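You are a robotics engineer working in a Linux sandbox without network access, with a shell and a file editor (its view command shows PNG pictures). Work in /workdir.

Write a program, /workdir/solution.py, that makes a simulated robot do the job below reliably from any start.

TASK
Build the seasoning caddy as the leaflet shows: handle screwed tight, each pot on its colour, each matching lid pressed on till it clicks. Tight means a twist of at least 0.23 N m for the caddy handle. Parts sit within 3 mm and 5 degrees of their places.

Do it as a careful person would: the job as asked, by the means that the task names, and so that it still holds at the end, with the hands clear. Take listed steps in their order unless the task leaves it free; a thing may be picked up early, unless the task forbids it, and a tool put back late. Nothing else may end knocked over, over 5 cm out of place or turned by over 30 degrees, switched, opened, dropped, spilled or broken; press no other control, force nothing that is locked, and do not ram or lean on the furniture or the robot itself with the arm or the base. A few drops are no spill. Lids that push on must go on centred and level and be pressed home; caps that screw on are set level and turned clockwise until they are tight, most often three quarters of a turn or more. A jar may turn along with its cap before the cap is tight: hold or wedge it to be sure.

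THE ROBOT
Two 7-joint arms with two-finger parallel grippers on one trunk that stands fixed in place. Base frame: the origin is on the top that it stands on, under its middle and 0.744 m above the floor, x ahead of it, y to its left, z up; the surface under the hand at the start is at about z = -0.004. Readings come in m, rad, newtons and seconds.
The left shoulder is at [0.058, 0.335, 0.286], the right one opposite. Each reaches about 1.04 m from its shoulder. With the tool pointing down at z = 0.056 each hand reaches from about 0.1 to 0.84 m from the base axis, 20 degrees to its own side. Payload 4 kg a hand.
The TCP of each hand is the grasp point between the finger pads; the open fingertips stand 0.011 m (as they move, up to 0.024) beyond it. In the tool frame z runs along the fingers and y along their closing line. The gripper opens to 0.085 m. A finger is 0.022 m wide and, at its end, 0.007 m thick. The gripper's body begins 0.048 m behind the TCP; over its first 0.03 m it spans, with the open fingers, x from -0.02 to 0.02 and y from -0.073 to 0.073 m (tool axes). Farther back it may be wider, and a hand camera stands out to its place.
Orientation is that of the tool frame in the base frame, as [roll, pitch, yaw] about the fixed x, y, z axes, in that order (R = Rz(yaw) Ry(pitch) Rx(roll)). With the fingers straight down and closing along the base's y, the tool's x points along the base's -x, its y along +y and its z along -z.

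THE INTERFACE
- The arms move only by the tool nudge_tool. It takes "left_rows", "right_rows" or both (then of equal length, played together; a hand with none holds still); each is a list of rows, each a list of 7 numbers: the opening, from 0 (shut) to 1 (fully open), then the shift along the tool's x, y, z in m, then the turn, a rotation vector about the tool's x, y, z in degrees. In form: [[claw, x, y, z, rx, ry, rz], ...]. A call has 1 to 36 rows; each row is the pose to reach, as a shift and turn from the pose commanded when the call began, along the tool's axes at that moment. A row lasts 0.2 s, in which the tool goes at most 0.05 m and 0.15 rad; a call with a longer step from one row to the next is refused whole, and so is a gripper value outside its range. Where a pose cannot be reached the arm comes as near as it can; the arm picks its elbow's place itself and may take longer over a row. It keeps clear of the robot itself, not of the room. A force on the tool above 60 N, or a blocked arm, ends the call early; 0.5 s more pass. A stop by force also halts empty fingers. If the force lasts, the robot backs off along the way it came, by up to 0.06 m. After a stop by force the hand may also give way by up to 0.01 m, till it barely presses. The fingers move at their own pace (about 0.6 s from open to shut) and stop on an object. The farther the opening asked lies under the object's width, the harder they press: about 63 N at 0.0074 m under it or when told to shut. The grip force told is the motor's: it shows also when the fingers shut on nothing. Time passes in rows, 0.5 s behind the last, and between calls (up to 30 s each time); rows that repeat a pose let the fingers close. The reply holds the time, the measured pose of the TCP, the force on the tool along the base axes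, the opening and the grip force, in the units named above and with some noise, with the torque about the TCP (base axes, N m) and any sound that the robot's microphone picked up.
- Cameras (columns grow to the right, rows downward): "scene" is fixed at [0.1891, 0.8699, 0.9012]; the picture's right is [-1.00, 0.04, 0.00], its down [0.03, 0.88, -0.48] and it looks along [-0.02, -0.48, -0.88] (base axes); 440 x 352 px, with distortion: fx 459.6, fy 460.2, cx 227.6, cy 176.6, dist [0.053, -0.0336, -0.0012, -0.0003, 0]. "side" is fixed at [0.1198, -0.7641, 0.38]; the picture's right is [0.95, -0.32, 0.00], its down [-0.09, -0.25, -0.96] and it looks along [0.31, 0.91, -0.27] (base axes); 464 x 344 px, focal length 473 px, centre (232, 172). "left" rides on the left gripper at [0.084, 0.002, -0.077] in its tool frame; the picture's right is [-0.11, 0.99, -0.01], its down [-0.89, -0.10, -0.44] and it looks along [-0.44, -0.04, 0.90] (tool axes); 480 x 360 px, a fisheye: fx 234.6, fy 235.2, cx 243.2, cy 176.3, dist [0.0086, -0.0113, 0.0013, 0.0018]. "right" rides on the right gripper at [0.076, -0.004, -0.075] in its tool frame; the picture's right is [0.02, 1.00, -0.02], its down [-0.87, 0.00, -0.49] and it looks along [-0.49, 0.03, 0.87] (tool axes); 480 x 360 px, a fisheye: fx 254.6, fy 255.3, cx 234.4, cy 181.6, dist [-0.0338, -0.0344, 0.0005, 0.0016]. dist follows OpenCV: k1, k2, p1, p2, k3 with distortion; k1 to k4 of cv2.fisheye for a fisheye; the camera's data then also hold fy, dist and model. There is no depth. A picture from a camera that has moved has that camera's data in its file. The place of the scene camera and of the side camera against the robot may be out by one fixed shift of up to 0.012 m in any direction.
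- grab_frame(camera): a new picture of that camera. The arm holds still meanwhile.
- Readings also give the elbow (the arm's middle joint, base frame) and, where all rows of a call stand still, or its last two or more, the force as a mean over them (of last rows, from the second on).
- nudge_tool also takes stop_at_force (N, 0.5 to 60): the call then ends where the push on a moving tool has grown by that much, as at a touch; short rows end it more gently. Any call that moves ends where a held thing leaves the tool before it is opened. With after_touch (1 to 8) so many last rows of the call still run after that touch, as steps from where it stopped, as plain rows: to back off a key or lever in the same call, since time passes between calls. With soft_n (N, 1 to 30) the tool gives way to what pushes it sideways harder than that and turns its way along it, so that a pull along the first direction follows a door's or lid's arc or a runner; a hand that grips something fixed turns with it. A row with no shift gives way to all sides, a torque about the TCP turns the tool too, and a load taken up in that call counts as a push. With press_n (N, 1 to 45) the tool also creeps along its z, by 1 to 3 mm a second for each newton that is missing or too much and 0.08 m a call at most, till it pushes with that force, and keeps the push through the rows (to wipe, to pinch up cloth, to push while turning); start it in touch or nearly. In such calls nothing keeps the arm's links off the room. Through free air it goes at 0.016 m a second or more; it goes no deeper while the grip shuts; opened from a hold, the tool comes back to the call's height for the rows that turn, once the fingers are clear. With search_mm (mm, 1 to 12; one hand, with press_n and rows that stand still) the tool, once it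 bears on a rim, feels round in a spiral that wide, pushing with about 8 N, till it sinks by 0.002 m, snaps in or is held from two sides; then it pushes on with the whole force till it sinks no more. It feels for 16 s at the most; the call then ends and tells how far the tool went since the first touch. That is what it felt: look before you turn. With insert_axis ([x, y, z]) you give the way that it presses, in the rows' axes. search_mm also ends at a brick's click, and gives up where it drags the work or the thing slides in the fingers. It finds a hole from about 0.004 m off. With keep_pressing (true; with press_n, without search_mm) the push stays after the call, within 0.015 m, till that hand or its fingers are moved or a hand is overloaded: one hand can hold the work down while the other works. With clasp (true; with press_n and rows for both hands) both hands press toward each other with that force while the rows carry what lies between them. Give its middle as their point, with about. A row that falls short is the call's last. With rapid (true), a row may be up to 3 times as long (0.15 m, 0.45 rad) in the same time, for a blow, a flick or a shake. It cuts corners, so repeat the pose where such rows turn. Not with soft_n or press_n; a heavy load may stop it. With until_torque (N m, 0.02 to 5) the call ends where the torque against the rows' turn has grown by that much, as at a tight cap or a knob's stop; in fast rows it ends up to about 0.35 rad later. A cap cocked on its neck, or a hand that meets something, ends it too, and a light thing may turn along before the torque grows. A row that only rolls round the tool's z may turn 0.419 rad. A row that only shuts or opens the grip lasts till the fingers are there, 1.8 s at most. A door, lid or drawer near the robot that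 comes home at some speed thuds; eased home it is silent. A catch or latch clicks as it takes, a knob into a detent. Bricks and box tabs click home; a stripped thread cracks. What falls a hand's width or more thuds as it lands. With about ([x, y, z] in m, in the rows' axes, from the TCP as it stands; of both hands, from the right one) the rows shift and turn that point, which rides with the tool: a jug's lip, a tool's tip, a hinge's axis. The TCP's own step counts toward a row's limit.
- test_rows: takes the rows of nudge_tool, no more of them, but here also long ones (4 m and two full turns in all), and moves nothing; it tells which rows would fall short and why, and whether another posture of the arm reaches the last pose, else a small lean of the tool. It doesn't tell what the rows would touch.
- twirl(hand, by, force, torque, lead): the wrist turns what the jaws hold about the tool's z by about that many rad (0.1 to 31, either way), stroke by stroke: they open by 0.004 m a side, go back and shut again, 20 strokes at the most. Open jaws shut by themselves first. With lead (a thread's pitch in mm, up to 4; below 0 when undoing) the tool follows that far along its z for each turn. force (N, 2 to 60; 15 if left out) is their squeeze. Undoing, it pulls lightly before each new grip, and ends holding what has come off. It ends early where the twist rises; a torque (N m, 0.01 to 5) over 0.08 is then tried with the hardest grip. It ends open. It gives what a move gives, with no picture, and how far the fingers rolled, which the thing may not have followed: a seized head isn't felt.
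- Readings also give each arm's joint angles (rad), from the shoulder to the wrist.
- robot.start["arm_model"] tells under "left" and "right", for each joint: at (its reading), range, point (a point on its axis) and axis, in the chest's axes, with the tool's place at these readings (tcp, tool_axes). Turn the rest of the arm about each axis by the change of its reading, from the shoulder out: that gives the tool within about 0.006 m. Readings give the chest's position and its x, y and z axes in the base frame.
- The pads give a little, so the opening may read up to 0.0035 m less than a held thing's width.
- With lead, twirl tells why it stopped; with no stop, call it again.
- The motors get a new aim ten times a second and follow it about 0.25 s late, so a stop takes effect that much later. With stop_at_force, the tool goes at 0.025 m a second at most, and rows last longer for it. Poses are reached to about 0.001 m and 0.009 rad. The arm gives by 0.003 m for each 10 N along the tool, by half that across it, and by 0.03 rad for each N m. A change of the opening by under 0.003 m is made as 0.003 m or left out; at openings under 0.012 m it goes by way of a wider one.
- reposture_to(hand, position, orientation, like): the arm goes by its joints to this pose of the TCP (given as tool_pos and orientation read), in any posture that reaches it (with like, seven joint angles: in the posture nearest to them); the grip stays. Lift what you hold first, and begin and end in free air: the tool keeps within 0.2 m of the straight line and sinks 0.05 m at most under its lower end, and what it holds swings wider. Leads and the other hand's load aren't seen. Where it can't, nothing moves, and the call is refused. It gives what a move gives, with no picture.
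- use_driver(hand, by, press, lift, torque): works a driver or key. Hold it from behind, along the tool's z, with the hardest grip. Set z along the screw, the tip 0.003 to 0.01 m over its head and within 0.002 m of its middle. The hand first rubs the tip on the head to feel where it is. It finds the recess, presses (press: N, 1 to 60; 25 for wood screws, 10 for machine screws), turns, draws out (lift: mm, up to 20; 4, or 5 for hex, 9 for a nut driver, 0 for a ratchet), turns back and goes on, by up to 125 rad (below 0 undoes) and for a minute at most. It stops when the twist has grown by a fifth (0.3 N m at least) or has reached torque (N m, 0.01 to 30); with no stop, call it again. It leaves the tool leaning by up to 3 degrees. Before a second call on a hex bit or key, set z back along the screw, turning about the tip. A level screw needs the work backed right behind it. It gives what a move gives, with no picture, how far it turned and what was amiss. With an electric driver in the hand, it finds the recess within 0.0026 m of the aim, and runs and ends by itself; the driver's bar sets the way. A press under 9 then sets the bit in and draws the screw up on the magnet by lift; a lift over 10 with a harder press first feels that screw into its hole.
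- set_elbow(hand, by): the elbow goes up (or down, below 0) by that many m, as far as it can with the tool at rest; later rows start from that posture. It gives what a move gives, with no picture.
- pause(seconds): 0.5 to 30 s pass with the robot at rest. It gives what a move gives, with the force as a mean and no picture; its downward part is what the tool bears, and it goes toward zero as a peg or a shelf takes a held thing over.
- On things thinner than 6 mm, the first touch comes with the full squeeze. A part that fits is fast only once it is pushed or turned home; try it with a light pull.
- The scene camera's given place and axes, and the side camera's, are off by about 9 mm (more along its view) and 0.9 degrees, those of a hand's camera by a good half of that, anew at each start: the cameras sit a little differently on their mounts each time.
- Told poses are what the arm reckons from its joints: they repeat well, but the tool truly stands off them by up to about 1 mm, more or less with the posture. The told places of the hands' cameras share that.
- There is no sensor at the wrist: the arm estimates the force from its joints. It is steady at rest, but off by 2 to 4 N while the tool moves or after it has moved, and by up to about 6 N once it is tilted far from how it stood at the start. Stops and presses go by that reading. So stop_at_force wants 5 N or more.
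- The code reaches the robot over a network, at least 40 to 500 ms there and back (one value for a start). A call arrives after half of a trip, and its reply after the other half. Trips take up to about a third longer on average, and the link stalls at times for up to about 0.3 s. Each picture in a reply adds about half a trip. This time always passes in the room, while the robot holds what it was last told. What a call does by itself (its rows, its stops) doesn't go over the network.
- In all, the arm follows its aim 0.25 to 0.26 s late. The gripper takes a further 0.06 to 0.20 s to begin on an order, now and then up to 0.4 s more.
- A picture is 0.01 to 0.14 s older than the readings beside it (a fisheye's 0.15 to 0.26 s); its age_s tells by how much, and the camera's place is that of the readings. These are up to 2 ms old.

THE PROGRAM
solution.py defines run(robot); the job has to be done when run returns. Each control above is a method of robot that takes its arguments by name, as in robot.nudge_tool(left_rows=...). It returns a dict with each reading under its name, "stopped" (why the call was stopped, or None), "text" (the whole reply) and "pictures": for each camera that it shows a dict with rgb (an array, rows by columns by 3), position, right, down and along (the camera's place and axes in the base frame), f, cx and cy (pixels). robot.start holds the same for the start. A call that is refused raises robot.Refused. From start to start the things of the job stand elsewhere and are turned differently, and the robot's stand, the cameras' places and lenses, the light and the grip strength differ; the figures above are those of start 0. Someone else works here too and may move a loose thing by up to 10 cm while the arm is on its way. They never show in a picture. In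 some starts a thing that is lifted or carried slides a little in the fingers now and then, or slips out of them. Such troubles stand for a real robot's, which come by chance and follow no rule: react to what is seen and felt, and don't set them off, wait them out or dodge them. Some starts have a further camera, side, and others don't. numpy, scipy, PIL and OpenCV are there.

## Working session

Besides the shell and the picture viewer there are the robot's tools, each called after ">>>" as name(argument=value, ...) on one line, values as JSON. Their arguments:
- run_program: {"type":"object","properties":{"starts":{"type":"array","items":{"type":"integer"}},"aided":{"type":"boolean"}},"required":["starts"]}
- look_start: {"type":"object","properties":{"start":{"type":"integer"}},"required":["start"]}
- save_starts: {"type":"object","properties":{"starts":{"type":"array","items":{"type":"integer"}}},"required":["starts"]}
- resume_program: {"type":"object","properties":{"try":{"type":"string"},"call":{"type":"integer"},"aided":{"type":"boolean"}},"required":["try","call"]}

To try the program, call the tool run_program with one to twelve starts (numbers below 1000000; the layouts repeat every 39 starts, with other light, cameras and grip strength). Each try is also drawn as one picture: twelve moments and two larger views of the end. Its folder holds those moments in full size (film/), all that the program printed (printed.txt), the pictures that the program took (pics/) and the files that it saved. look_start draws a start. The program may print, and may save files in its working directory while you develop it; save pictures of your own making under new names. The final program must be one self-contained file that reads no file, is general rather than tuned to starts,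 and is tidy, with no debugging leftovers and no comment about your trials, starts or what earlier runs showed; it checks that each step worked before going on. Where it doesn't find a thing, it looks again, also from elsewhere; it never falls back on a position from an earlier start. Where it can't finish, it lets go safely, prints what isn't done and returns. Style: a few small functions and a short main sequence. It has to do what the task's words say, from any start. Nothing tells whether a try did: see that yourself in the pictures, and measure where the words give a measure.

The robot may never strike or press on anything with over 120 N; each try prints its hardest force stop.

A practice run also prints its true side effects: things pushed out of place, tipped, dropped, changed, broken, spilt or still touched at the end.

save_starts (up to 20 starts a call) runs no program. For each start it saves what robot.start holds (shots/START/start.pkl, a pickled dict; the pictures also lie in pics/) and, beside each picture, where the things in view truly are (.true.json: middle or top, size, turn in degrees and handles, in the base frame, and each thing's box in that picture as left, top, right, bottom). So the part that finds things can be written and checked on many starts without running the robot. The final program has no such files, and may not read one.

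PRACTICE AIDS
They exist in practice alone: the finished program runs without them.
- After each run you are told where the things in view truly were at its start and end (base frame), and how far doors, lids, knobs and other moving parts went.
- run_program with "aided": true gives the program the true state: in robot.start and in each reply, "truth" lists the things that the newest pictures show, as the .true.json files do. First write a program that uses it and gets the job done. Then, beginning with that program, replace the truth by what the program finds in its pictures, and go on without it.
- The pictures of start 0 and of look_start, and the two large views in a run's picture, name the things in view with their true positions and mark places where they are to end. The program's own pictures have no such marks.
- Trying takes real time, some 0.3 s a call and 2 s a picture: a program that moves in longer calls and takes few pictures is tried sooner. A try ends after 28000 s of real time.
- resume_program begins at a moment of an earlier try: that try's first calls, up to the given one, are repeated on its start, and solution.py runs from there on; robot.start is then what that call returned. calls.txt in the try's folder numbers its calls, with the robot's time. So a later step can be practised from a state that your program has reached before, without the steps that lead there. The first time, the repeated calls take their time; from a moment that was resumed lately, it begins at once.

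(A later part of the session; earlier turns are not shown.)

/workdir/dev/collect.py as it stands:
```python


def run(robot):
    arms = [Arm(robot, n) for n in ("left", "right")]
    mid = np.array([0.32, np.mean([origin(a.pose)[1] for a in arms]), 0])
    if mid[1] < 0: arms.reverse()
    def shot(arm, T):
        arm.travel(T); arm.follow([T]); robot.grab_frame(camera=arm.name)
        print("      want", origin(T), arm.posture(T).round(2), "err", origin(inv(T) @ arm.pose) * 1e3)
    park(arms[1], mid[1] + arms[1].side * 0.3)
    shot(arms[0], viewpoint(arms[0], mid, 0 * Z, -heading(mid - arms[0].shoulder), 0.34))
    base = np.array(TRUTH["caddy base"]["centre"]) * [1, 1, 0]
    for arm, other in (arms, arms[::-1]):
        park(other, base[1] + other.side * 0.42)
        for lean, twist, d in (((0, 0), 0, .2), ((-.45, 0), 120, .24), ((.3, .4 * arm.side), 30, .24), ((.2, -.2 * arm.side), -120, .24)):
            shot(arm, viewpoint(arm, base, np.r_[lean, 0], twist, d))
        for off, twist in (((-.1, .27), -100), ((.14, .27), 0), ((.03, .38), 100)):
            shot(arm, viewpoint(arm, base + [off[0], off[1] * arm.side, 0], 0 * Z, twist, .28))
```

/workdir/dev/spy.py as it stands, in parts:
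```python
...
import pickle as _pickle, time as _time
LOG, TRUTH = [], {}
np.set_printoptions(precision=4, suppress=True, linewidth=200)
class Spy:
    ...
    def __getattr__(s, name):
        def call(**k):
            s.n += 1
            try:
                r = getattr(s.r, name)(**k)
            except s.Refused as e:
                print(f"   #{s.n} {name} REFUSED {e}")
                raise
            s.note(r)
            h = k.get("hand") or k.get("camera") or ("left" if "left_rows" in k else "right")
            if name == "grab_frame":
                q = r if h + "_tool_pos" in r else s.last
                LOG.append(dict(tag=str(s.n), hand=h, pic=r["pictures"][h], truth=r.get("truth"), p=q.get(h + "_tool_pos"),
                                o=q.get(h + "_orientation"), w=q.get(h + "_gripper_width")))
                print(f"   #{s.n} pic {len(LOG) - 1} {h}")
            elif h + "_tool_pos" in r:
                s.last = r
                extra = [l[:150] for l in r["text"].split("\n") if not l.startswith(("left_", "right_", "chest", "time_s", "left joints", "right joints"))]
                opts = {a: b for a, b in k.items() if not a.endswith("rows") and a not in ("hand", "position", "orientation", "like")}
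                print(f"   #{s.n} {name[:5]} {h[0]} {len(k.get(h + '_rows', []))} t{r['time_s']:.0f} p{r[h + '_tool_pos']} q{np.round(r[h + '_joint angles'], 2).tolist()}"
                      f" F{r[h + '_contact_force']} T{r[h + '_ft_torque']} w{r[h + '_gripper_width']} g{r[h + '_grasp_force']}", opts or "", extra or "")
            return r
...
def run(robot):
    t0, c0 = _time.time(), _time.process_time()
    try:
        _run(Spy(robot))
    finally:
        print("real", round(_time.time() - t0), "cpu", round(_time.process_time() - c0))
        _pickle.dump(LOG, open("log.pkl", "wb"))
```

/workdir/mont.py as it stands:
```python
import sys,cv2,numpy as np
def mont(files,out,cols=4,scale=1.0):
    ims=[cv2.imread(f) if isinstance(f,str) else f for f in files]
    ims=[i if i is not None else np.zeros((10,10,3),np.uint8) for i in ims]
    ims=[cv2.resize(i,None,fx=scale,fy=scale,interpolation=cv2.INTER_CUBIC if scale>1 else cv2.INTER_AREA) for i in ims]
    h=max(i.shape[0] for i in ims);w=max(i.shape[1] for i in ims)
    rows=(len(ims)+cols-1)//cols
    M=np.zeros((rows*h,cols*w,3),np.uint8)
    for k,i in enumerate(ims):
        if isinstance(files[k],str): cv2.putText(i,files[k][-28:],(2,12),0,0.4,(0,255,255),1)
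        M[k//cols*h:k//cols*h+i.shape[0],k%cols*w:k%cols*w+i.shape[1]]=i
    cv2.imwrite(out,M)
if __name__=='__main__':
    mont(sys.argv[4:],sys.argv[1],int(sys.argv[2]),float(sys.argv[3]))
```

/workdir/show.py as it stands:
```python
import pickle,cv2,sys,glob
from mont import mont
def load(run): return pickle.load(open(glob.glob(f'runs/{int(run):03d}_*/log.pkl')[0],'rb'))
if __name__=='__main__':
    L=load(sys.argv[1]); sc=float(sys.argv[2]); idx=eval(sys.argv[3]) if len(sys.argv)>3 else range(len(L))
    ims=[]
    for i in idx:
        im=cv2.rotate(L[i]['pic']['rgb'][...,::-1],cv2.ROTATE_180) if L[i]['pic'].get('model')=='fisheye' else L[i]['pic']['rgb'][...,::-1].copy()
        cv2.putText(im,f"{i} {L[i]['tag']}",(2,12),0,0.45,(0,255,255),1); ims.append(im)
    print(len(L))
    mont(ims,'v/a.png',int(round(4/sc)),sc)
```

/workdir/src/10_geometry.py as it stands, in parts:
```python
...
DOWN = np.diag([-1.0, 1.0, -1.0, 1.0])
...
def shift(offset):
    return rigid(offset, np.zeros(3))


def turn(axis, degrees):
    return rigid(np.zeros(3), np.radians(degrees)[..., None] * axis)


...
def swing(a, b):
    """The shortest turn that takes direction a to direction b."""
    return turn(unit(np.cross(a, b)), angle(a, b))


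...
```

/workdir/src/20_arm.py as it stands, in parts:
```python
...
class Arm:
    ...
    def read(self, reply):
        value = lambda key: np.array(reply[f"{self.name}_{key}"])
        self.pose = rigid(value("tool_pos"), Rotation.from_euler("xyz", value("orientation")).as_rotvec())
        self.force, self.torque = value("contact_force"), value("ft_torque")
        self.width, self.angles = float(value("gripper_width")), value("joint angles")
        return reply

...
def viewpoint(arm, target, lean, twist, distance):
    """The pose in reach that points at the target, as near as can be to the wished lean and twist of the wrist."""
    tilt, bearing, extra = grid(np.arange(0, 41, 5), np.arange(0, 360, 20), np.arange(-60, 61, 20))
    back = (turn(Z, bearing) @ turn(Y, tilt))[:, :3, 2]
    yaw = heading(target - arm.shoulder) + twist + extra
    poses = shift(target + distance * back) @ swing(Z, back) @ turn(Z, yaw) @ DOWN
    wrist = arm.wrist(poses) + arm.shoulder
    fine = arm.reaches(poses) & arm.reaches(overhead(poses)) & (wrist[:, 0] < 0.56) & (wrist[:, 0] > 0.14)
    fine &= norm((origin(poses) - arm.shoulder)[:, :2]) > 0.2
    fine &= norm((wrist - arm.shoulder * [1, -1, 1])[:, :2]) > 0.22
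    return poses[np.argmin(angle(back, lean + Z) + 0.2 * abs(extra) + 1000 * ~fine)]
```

>>> run_program(starts=[0,25,8], aided=true)

```text
start 0: the program ran to its end; ended at 150 s after 88 calls; force stops 0; side effects: none; picture: runs/012_start0/film.png
truly, at the start (base frame, m): caddy base middle [0.268, 0.321, 0.05], turned -86.0 degrees; wooden spacer middle [0.151, 0.253, 0.009], turned -83.0 degrees; four hole plate middle [0.339, 0.066, 0.019], turned 99.0 degrees; red seasoning pot middle [0.144, 0.549, 0.035], turned 65.0 degrees; white seasoning pot middle [0.311, 0.448, 0.039], turned -71.0 degrees; green seasoning pot middle [0.383, 0.374, 0.039], turned 28.0 degrees; yellow seasoning pot middle [0.454, 0.288, 0.033], turned 167.0 degrees; caddy handle middle [0.19, 0.142, 0.015], turned 138.0 degrees; red pot lid middle [0.138, 0.062, 0.011], turned -79.0 degrees; white pot lid middle [0.251, 0.506, 0.022], turned -113.0 degrees; green pot lid middle [0.311, 0.185, 0.022], turned 15.0 degrees; yellow pot lid middle [0.384, 0.655, 0.022], turned -168.0 degrees; caddy leaflet middle [0.583, -0.125, 0.125], turned -90.0 degrees; bamboo board middle [0.3, 0.323, 0.001], turned -86.0 degrees; tea towel middle [0.302, -0.26, 0.016], its own corners [[0.331, -0.175, 0.006], [0.414, -0.298, 0.003], [0.282, -0.289, 0.044], [0.235, -0.159, -0.004]], 27% lying open; yellow t-shirt middle [0.234, 0.888, 0.027], its own corners (two of the hem, then the upper outer ends) [[0.244, 0.809, -0.003], [0.23, 0.881, -0.003], [0.329, 0.944, -0.003], [0.161, 0.828, -0.003]], the middle of its top edge [0.251, 0.973, 0.001], 21% lying open
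truly, at the end (base frame, m): caddy base middle [0.268, 0.321, 0.05], turned -86.0 degrees; wooden spacer middle [0.151, 0.253, 0.009], turned -83.0 degrees; four hole plate middle [0.339, 0.066, 0.019], turned 99.0 degrees; red seasoning pot middle [0.144, 0.549, 0.035], turned 65.0 degrees; white seasoning pot middle [0.311, 0.448, 0.039], turned -71.0 degrees; green seasoning pot middle [0.383, 0.374, 0.039], turned 28.0 degrees; yellow seasoning pot middle [0.454, 0.288, 0.033], turned 167.0 degrees; caddy handle middle [0.19, 0.142, 0.015], turned 138.0 degrees; red pot lid middle [0.138, 0.062, 0.011], turned -79.0 degrees; white pot lid middle [0.251, 0.506, 0.022], turned -113.0 degrees; green pot lid middle [0.311, 0.185, 0.022], turned 15.0 degrees; yellow pot lid middle [0.384, 0.655, 0.022], turned -168.0 degrees; yellow t-shirt middle [0.234, 0.888, 0.027], its own corners (two of the hem, then the upper outer ends) [[0.244, 0.809, -0.003], [0.23, 0.881, -0.003], [0.329, 0.944, -0.003], [0.161, 0.828, -0.003]], the middle of its top edge [0.251, 0.973, 0.001], 21% lying open; tea towel middle [0.302, -0.26, 0.016], its own corners [[0.331, -0.175, 0.006], [0.414, -0.298, 0.003], [0.282, -0.289, 0.044], [0.235, -0.159, -0.004]], 27% lying open; caddy leaflet middle [0.583, -0.125, 0.125], turned -90.0 degrees
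.09] F[0.2, 0.2, 0.4] T[0.02, 0.02, -0.11] w0.0853 g0.1  
   #72 nudge r 1 t129 p[0.2781, 0.3022, 0.24] q[1.2, 0.92, -0.03, 0.62, -0.05, 1.53, 1.1] F[-1.6, -0.6, 0.6] T[-0.02, -0.16, -0.08] w0.0853 g0.0  
   #73 nudge r 1 t130 p[0.2783, 0.3034, 0.2373] q[1.2, 0.94, -0.03, 0.59, -0.04, 1.56, 1.09] F[0.7, -1.0, 3.1] T[0.12, 0.18, -0.02] w0.0853 g0.1  
   #74 pic 11 right
      want [0.2785 0.3029 0.2391] [ 1.21  0.93  0.    0.6  -0.07  1.55  1.1 ] err [0.3337 0.1954 1.8257]
   #75 nudge r 1 t131 p[0.2784, 0.3034, 0.2599] q[1.2, 0.95, -0.03, 0.51, -0.04, 1.64, 1.09] F[-0.8, 0.5, 3.1] T[-0.15, -0.22, -0.03] w0.0853 g0.3  
   #76 nudge r 7 t133 p[0.1678, 0.0506, 0.2808] q[1.19, 0.24, -0.13, 1.67, 0.04, 1.23, 1.36] F[0.8, 1.8, 1.9] T[-0.24, -0.04, -0.09] w0.0853 g0.1  
   #77 repos r 0 t134 p[0.168, 0.051, 0.2798] q[1.26, 0.24, -0.04, 1.67, 0.01, 1.23, 1.39] F[-0.7, 0.8, 1.2] T[-0.03, -0.1, 0.0] w0.0853 g0.0  
   #78 nudge r 1 t135 p[0.1681, 0.0509, 0.2798] q[1.26, 0.24, -0.04, 1.67, 0.01, 1.23, 1.39] F[-0.8, 0.8, 1.2] T[-0.04, -0.12, 0.0] w0.0853 g0.1  
   #79 pic 12 right
      want [0.168 0.051 0.28 ] [ 1.29  0.24  0.    1.67 -0.    1.23  1.4 ] err [-0.1336 -0.0464  0.2   ]
   #80 nudge r 8 t137 p[0.4085, 0.0512, 0.2812] q[0.76, 0.52, -0.11, 1.24, 0.05, 1.38, 2.76] F[-1.2, 0.3, 2.8] T[-0.1, -0.35, -0.07] w0.0853 g0.0  
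   #81 repos r 0 t138 p[0.4084, 0.0509, 0.2799] q[0.79, 0.52, -0.07, 1.25, 0.04, 1.37, 2.77] F[-1.9, -0.2, 1.9] T[-0.03, -0.41, -0.08] w0.0853 g0.1  
   #82 nudge r 1 t138 p[0.4074, 0.0509, 0.2794] q[0.79, 0.52, -0.07, 1.26, 0.04, 1.37, 2.76] F[-0.4, 0.8, 1.1] T[-0.18, -0.19, -0.08] w0.0853 g0.1  
   #83 pic 13 right
      want [0.408 0.051 0.28 ] [ 0.83  0.52  0.    1.25 -0.    1.37  2.79] err [0.5781 0.1891 0.6   ]
   #84 nudge r 20 t143 p[0.3408, -0.0154, 0.2809] q[1.19, 0.31, 0.47, 1.6, -0.15, 1.26, 0.41] F[-0.2, 0.4, 2.9] T[-0.01, -0.09, 0.01] w0.0853 g0.0  
   #85 nudge r 13 t146 p[0.2988, -0.0593, 0.2803] q[1.48, 0.18, 0.75, 1.79, -0.13, 1.22, -1.23] F[-0.2, 1.4, 2.9] T[-0.1, -0.09, -0.07] w0.0853 g0.1  
   #86 repos r 0 t149 p[0.298, -0.0595, 0.2796] q[0.87, 0.16, 0.02, 1.77, -0.0, 1.21, -1.39] F[-1.4, 0.4, 2.0] T[-0.07, -0.26, -0.05] w0.0853 g0.0  
   #87 nudge r 1 t150 p[0.2979, -0.0584, 0.2806] q[0.86, 0.16, 0.02, 1.78, -0.01, 1.21, -1.38] F[0.1, -0.2, 1.4] T[0.0, -0.03, -0.07] w0.0853 g0.0  
   #88 pic 14 right
      want [ 0.298 -0.059  0.28 ] [ 0.85  0.16  0.    1.77 -0.    1.21 -1.4 ] err [-0.3973 -0.4606 -0.6   ]
real 115 cpu 0

start 25: the program ran to its end; ended at 155 s after 87 calls; force stops 0; side effects: none; picture: runs/012_start25/film.png
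truly, at the start (base frame, m): caddy base middle [0.271, -0.339, 0.048], turned -95.0 degrees; wooden spacer middle [0.144, -0.268, 0.007], turned 176.0 degrees; four hole plate middle [0.331, -0.596, 0.016], turned -11.0 degrees; yellow seasoning pot middle [0.39, -0.238, 0.036], turned -108.0 degrees; white seasoning pot middle [0.412, 0.019, 0.032], turned 56.0 degrees; green seasoning pot middle [0.318, -0.002, 0.036], turned 113.0 degrees; red seasoning pot middle [0.236, -0.147, 0.036], turned 73.0 degrees; caddy handle middle [0.267, -0.445, 0.018], turned 86.0 degrees; yellow pot lid middle [0.449, -0.331, 0.015], turned -152.0 degrees; white pot lid middle [0.142, -0.079, 0.008], turned 3.0 degrees; green pot lid middle [0.374, -0.467, 0.018], turned 40.0 degrees; red pot lid middle [0.179, -0.691, 0.015], turned -164.0 degrees; caddy leaflet middle [0.5, -0.786, 0.116], turned -95.0 degrees; yellow t-shirt middle [0.326, 0.239, 0.024], its own corners (two of the hem, then the upper outer ends) [[0.323, 0.16, -0.006], [0.322, 0.233, -0.006], [0.429, 0.278, -0.006], [0.244, 0.192, -0.006]], the middle of its top edge [0.357, 0.32, -0.002], 21% lying open; bamboo board middle [0.305, -0.342, -0.002], turned -95.0 degrees
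truly, at the end (base frame, m): caddy base middle [0.271, -0.339, 0.048], turned -95.0 degrees; wooden spacer middle [0.144, -0.268, 0.007], turned 176.0 degrees; four hole plate middle [0.331, -0.596, 0.016], turned -11.0 degrees; yellow seasoning pot middle [0.39, -0.238, 0.036], turned -108.0 degrees; white seasoning pot middle [0.412, 0.019, 0.032], turned 56.0 degrees; green seasoning pot middle [0.318, -0.002, 0.036], turned 113.0 degrees; red seasoning pot middle [0.236, -0.147, 0.036], turned 73.0 degrees; caddy handle middle [0.267, -0.445, 0.018], turned 86.0 degrees; yellow pot lid middle [0.449, -0.331, 0.015], turned -152.0 degrees; white pot lid middle [0.142, -0.079, 0.008], turned 3.0 degrees; green pot lid middle [0.374, -0.467, 0.018], turned 40.0 degrees; red pot lid middle [0.179, -0.691, 0.015], turned -164.0 degrees; caddy leaflet middle [0.5, -0.786, 0.116], turned -95.0 degrees; yellow t-shirt middle [0.326, 0.239, 0.024], its own corners (two of the hem, then the upper outer ends) [[0.323, 0.16, -0.006], [0.322, 0.233, -0.006], [0.429, 0.278, -0.006], [0.244, 0.192, -0.006]], the middle of its top edge [0.357, 0.32, -0.002], 21% lying open; tea towel middle [0.205, -0.905, 0.013], its own corners [[0.247, -0.826, 0.003], [0.309, -0.961, 0.0], [0.18, -0.93, 0.041], [0.155, -0.794, -0.007]], 27% lying open
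 F[-1.3, -1.2, -1.1] T[0.22, -0.25, -0.01] w0.0851 g0.1  
   #71 nudge l 1 t128 p[0.2741, -0.3185, 0.2393] q[1.23, 0.96, 0.01, 0.53, -0.05, 1.57, -1.01] F[-0.9, -1.5, -0.2] T[0.31, -0.08, 0.11] w0.0851 g0.1  
   #72 nudge l 1 t129 p[0.2751, -0.3189, 0.2389] q[1.23, 0.97, 0.01, 0.53, -0.05, 1.57, -1.01] F[-1.3, -1.2, -0.4] T[0.26, -0.2, 0.12] w0.0851 g0.0  
   #73 pic 11 left
      want [ 0.2746 -0.3184  0.2391] [ 1.23  0.96  0.    0.54 -0.04  1.56 -1.01] err [0.5638 0.3689 0.2218]
   #74 nudge l 1 t130 p[0.275, -0.3184, 0.2592] q[1.23, 0.98, 0.01, 0.45, -0.05, 1.64, -1.01] F[-0.5, -0.5, 1.6] T[0.19, -0.1, 0.09] w0.0851 g0.0  
   #75 nudge l 7 t133 p[0.171, -0.0698, 0.2803] q[1.33, 0.28, 0.05, 1.62, -0.02, 1.24, -1.38] F[-1.3, -1.0, 1.6] T[0.26, -0.29, 0.02] w0.0851 g0.0  
   #76 repos l 0 t135 p[0.1714, -0.0688, 0.2802] q[1.31, 0.28, 0.02, 1.62, -0.01, 1.24, -1.38] F[-1.8, -0.4, 1.7] T[0.15, -0.37, 0.02] w0.0851 g0.1  
   #77 nudge l 1 t136 p[0.1702, -0.0693, 0.2795] q[1.31, 0.28, 0.02, 1.62, -0.0, 1.25, -1.39] F[-1.6, 0.6, 1.0] T[0.08, -0.27, 0.04] w0.0851 g0.0  
   #78 pic 12 left
      want [ 0.171 -0.069  0.28 ] [ 1.3   0.28  0.    1.62  0.    1.24 -1.4 ] err [-0.8254  0.2208  0.5   ]
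   #79 nudge l 15 t140 p[0.4117, -0.0679, 0.2792] q[1.09, 0.58, 0.45, 1.19, -0.24, 1.43, -2.62] F[-1.6, -0.5, 0.0] T[0.03, -0.31, 0.11] w0.0851 g0.2  
   #80 repos l 0 t141 p[0.4108, -0.0686, 0.2806] q[0.86, 0.56, 0.03, 1.18, -0.01, 1.4, -2.78] F[-1.7, -0.9, 0.4] T[0.16, -0.25, 0.01] w0.0851 g0.0  
   #81 nudge l 1 t142 p[0.4105, -0.0694, 0.2795] q[0.86, 0.56, 0.03, 1.19, -0.02, 1.4, -2.78] F[-2.0, -1.6, 0.2] T[0.25, -0.32, 0.01] w0.0851 g0.0  
   #82 pic 13 left
      want [ 0.411 -0.069  0.28 ] [ 0.85  0.55  0.    1.19  0.    1.4  -2.79] err [-0.1903 -0.6114  0.5   ]
   #83 nudge l 20 t147 p[0.3441, -0.0023, 0.279] q[0.47, 0.39, -0.56, 1.53, 0.21, 1.28, -0.45] F[-1.0, -1.6, 0.7] T[0.28, -0.26, 0.13] w0.0851 g0.1  
   #84 nudge l 13 t150 p[0.3013, 0.041, 0.2806] q[0.12, 0.34, -1.01, 1.7, 0.3, 1.26, 1.08] F[-1.5, -0.4, 0.7] T[0.07, -0.33, 0.05] w0.0851 g0.0  
   #85 repos l 0 t154 p[0.3002, 0.0412, 0.28] q[0.87, 0.2, -0.0, 1.73, 0.0, 1.22, 1.4] F[-1.4, -0.3, 0.1] T[0.06, -0.32, -0.04] w0.0851 g0.0  
   #86 nudge l 1 t155 p[0.3013, 0.0409, 0.28] q[0.87, 0.2, -0.01, 1.73, 0.0, 1.22, 1.4] F[-1.0, -0.1, 0.5] T[-0.01, -0.28, -0.02] w0.0851 g0.0  
   #87 pic 14 left
      want [0.301 0.041 0.28 ] [0.87 0.19 0.   1.73 0.   1.22 1.4 ] err [-0.1169 -0.2938  0.    ]
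real 119 cpu 0

start 8: the program ran to its end; ended at 177 s after 96 calls; force stops 0; side effects: none; picture: runs/012_start8/film.png
truly, at the start (base frame, m): caddy base middle [0.338, 0.135, 0.047], turned -71.0 degrees; wooden spacer middle [0.207, -0.09, 0.005], turned 95.0 degrees; four hole plate middle [0.413, -0.139, 0.018], turned -118.0 degrees; yellow seasoning pot middle [0.415, 0.428, 0.037], turned 22.0 degrees; white seasoning pot middle [0.352, 0.524, 0.026], turned -41.0 degrees; red seasoning pot middle [0.274, 0.315, 0.037], turned 106.0 degrees; green seasoning pot middle [0.235, 0.532, 0.026], turned 42.0 degrees; caddy handle middle [0.205, 0.007, 0.009], turned -149.0 degrees; yellow pot lid middle [0.282, -0.15, 0.021], turned -52.0 degrees; white pot lid middle [0.167, 0.242, 0.01], turned 145.0 degrees; red pot lid middle [0.252, 0.385, 0.021], turned -34.0 degrees; green pot lid middle [0.47, 0.204, 0.021], turned -22.0 degrees; bamboo board middle [0.349, 0.154, 0.001], turned -85.0 degrees; yellow t-shirt middle [0.273, 0.718, 0.027], its own corners (two of the hem, then the upper outer ends) [[0.284, 0.639, -0.003], [0.27, 0.71, -0.003], [0.367, 0.775, -0.003], [0.201, 0.657, -0.003]], the middle of its top edge [0.288, 0.803, 0.0], 21% lying open
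truly, at the end (base frame, m): caddy base middle [0.338, 0.135, 0.047], turned -71.0 degrees; wooden spacer middle [0.207, -0.09, 0.005], turned 95.0 degrees; four hole plate middle [0.413, -0.139, 0.018], turned -118.0 degrees; yellow seasoning pot middle [0.415, 0.428, 0.037], turned 22.0 degrees; white seasoning pot middle [0.352, 0.524, 0.026], turned -41.0 degrees; red seasoning pot middle [0.274, 0.315, 0.037], turned 106.0 degrees; green seasoning pot middle [0.235, 0.532, 0.026], turned 42.0 degrees; caddy handle middle [0.205, 0.007, 0.009], turned -149.0 degrees; yellow pot lid middle [0.282, -0.15, 0.021], turned -52.0 degrees; white pot lid middle [0.167, 0.242, 0.01], turned 145.0 degrees; red pot lid middle [0.252, 0.385, 0.021], turned -34.0 degrees; green pot lid middle [0.47, 0.204, 0.021], turned -22.0 degrees; tea towel middle [0.36, -0.429, 0.016], its own corners [[0.387, -0.344, 0.006], [0.472, -0.466, 0.003], [0.339, -0.459, 0.044], [0.291, -0.33, -0.004]], 27% lying open; caddy leaflet middle [0.645, -0.284, 0.129], turned -87.0 degrees; yellow t-shirt middle [0.273, 0.718, 0.027], its own corners (two of the hem, then the upper outer ends) [[0.284, 0.639, -0.003], [0.27, 0.71, -0.003], [0.367, 0.775, -0.003], [0.201, 0.657, -0.003]], the middle of its top edge [0.288, 0.803, 0.0], 21% lying open
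8] F[1.0, 0.1, -2.0] T[-0.05, 0.21, -0.01] w0.0852 g0.1  
   #80 nudge r 1 t155 p[0.37, 0.1611, 0.2369] q[0.97, 0.85, -0.04, 0.78, -0.02, 1.66, 1.09] F[0.1, -0.2, 0.9] T[0.07, 0.06, -0.04] w0.0852 g0.0  
   #81 nudge r 1 t156 p[0.3701, 0.1622, 0.2352] q[0.97, 0.87, -0.04, 0.76, -0.02, 1.69, 1.09] F[-0.9, -0.6, 0.4] T[0.03, -0.1, 0.01] w0.0852 g0.0  
   #82 pic 11 right
      want [0.3699 0.1618 0.2364] [ 0.98  0.86  0.    0.77 -0.05  1.68  1.1 ] err [0.3109 0.5438 1.0672]
   #83 nudge r 1 t157 p[0.3698, 0.1614, 0.2598] q[0.97, 0.86, -0.04, 0.69, -0.02, 1.76, 1.08] F[-0.6, -1.4, -0.6] T[0.09, -0.02, -0.01] w0.0852 g0.1  
   #84 nudge r 8 t159 p[0.2363, -0.1345, 0.2793] q[0.76, -0.07, -0.07, 2.02, -0.0, 1.18, 1.4] F[1.8, -1.0, 0.7] T[0.07, 0.25, 0.04] w0.0852 g0.1  
   #85 repos r 0 t160 p[0.2377, -0.1353, 0.2799] q[0.76, -0.07, -0.06, 2.02, -0.0, 1.19, 1.4] F[1.8, -0.9, 1.2] T[-0.04, 0.25, 0.03] w0.0852 g0.0  
   #86 nudge r 1 t161 p[0.2376, -0.1353, 0.28] q[0.76, -0.07, -0.06, 2.02, -0.0, 1.19, 1.41] F[1.9, -0.8, 0.6] T[-0.01, 0.27, 0.03] w0.0852 g0.1  
   #87 pic 12 right
      want [ 0.238 -0.135  0.28 ] [ 0.83 -0.07 -0.    2.02 -0.    1.19  1.4 ] err [ 0.0066 -0.5     0.    ]
   #88 nudge r 8 t164 p[0.4787, -0.1351, 0.2792] q[0.47, 0.39, 0.06, 1.45, -0.02, 1.3, 2.82] F[3.1, -1.3, -0.3] T[0.12, 0.5, 0.03] w0.0852 g0.0  
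   #89 repos r 0 t165 p[0.4783, -0.135, 0.2805] q[0.46, 0.39, 0.03, 1.45, -0.01, 1.3, 2.8] F[1.8, -0.6, -0.1] T[0.05, 0.34, -0.03] w0.0852 g0.1  
   #90 nudge r 1 t165 p[0.4779, -0.1351, 0.2793] q[0.45, 0.38, 0.03, 1.47, -0.01, 1.28, 2.8] F[0.9, -0.1, -0.9] T[-0.01, 0.14, 0.08] w0.0852 g0.0  
   #91 pic 13 right
      want [ 0.478 -0.135  0.28 ] [ 0.44  0.39  0.    1.46 -0.    1.29  2.79] err [ 0.1083 -0.0909  0.7   ]
   #92 nudge r 20 t170 p[0.4149, -0.2059, 0.2797] q[0.68, 0.19, 0.42, 1.75, -0.09, 1.21, 0.43] F[0.6, 0.2, -1.0] T[0.09, 0.11, 0.03] w0.0852 g0.0  
   #93 nudge r 14 t174 p[0.3682, -0.2445, 0.2802] q[0.78, 0.06, 0.56, 1.9, -0.04, 1.2, -1.33] F[-0.2, 0.5, -0.8] T[-0.01, 0.06, 0.05] w0.0852 g0.0  
   #94 repos r 0 t176 p[0.368, -0.2451, 0.2803] q[0.36, 0.07, 0.09, 1.88, -0.0, 1.2, -1.39] F[1.0, -0.8, -1.5] T[0.08, 0.09, 0.01] w0.0852 g0.2  
   #95 nudge r 1 t177 p[0.3682, -0.2449, 0.2801] q[0.35, 0.06, 0.1, 1.89, -0.01, 1.18, -1.38] F[0.2, -0.7, -0.2] T[0.08, 0.01, 0.03] w0.0852 g0.0  
   #96 pic 14 right
      want [ 0.368 -0.245  0.28 ] [ 0.27  0.06  0.    1.88 -0.    1.19 -1.4 ] err [-0.0045 -0.2236 -0.1   ]
real 135 cpu 0
```

```bash
cd /workdir && python3 - <<'E'
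s=open('dev/spy.py').read()
s=s.replace("LOG, TRUTH = [], {}","""LOG, TRUTH, _LINES, _print = [], {}, [], print


def dbg(*a):
    _LINES.append(" ".join(str(x) for x in a))


def print(*a):
    dbg(*a); _print(*a)

""")
s=s.replace('print(f"   #','dbg(f"   #').replace('''        _pickle.dump(LOG''','''        open("dbg.txt", "w").write("\\n".join(_LINES) + "\\n")
        _pickle.dump(LOG''')
open('dev/spy.py','w').write(s)
s=open('dev/collect.py').read().replace('print(','dbg(')
open('dev/collect.py','w').write(s)
s=open('show.py').read()
s=s.replace("""def load(run): return pickle.load(open(glob.glob(f'runs/{int(run):03d}_*/log.pkl')[0],'rb'))""","""def rundir(run):
    a,_,b=str(run).partition('_'); return sorted(glob.glob(f'runs/{int(a):03d}_start{b or "*"}'))[0]
def load(run): return pickle.load(open(rundir(run)+'/log.pkl','rb'))""")
open('show.py','w').write(s)
E
grep -h "REFUSED\|\['" runs/012*/printed.txt | cut -c1-400; python3 show.py 12_8 0.8
```

```text
15
```

View /workdir/v/a.png

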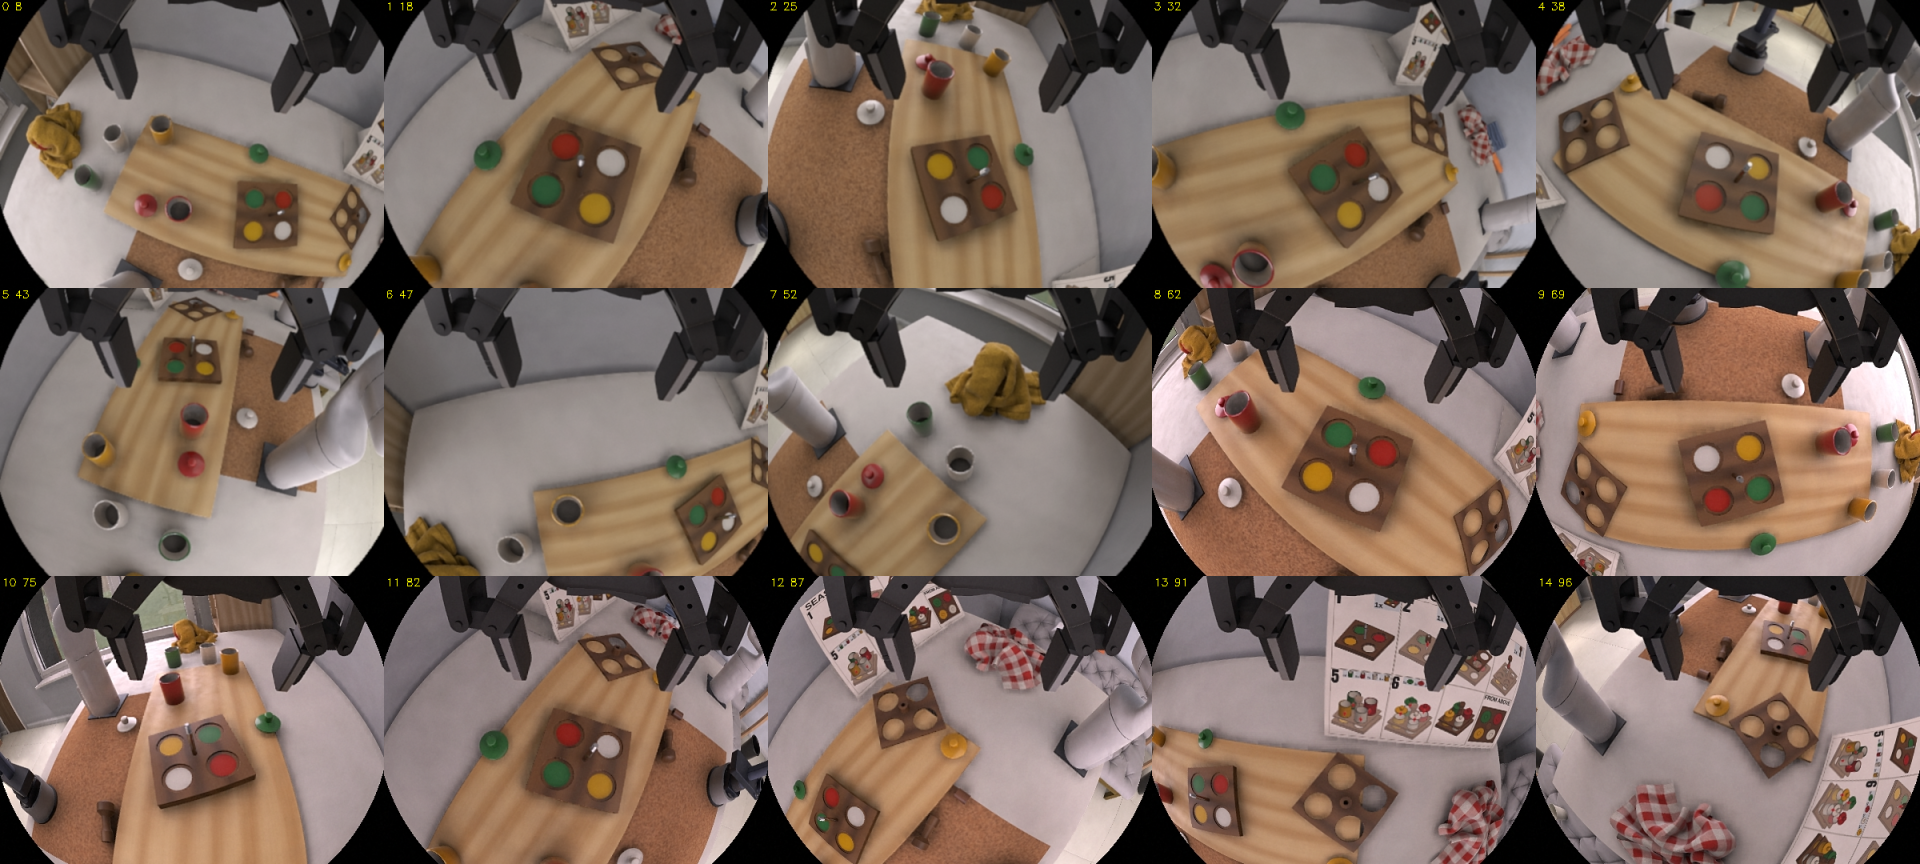

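```bash
cd /workdir && python3 - <<'E'
s=open('src/20_arm.py').read()
s=s.replace("poses = shift(target + distance * back) @ swing(Z, back) @ turn(Z, yaw) @ DOWN","poses = shift(target) @ swing(Z, back) @ turn(Z, yaw) @ DOWN @ shift([0.36 * distance - 0.05, 0, -distance])")
open('src/20_arm.py','w').write(s)
s=open('dev/collect.py').read()
s=s.replace("(((-.1, .27), -100), ((.14, .27), 0), ((.03, .38), 100))","(((-.08, .16), -120), ((.1, .16), -40), ((.08, .29), 40), ((-.08, .29), 120))")
s=s.replace("twist, .28","twist, .26")
open('dev/collect.py','w').write(s)
E
cat src/10_geometry.py src/20_arm.py dev/collect.py dev/spy.py > solution.py; python3 -c "import solution"
```

```text
(no output)
```

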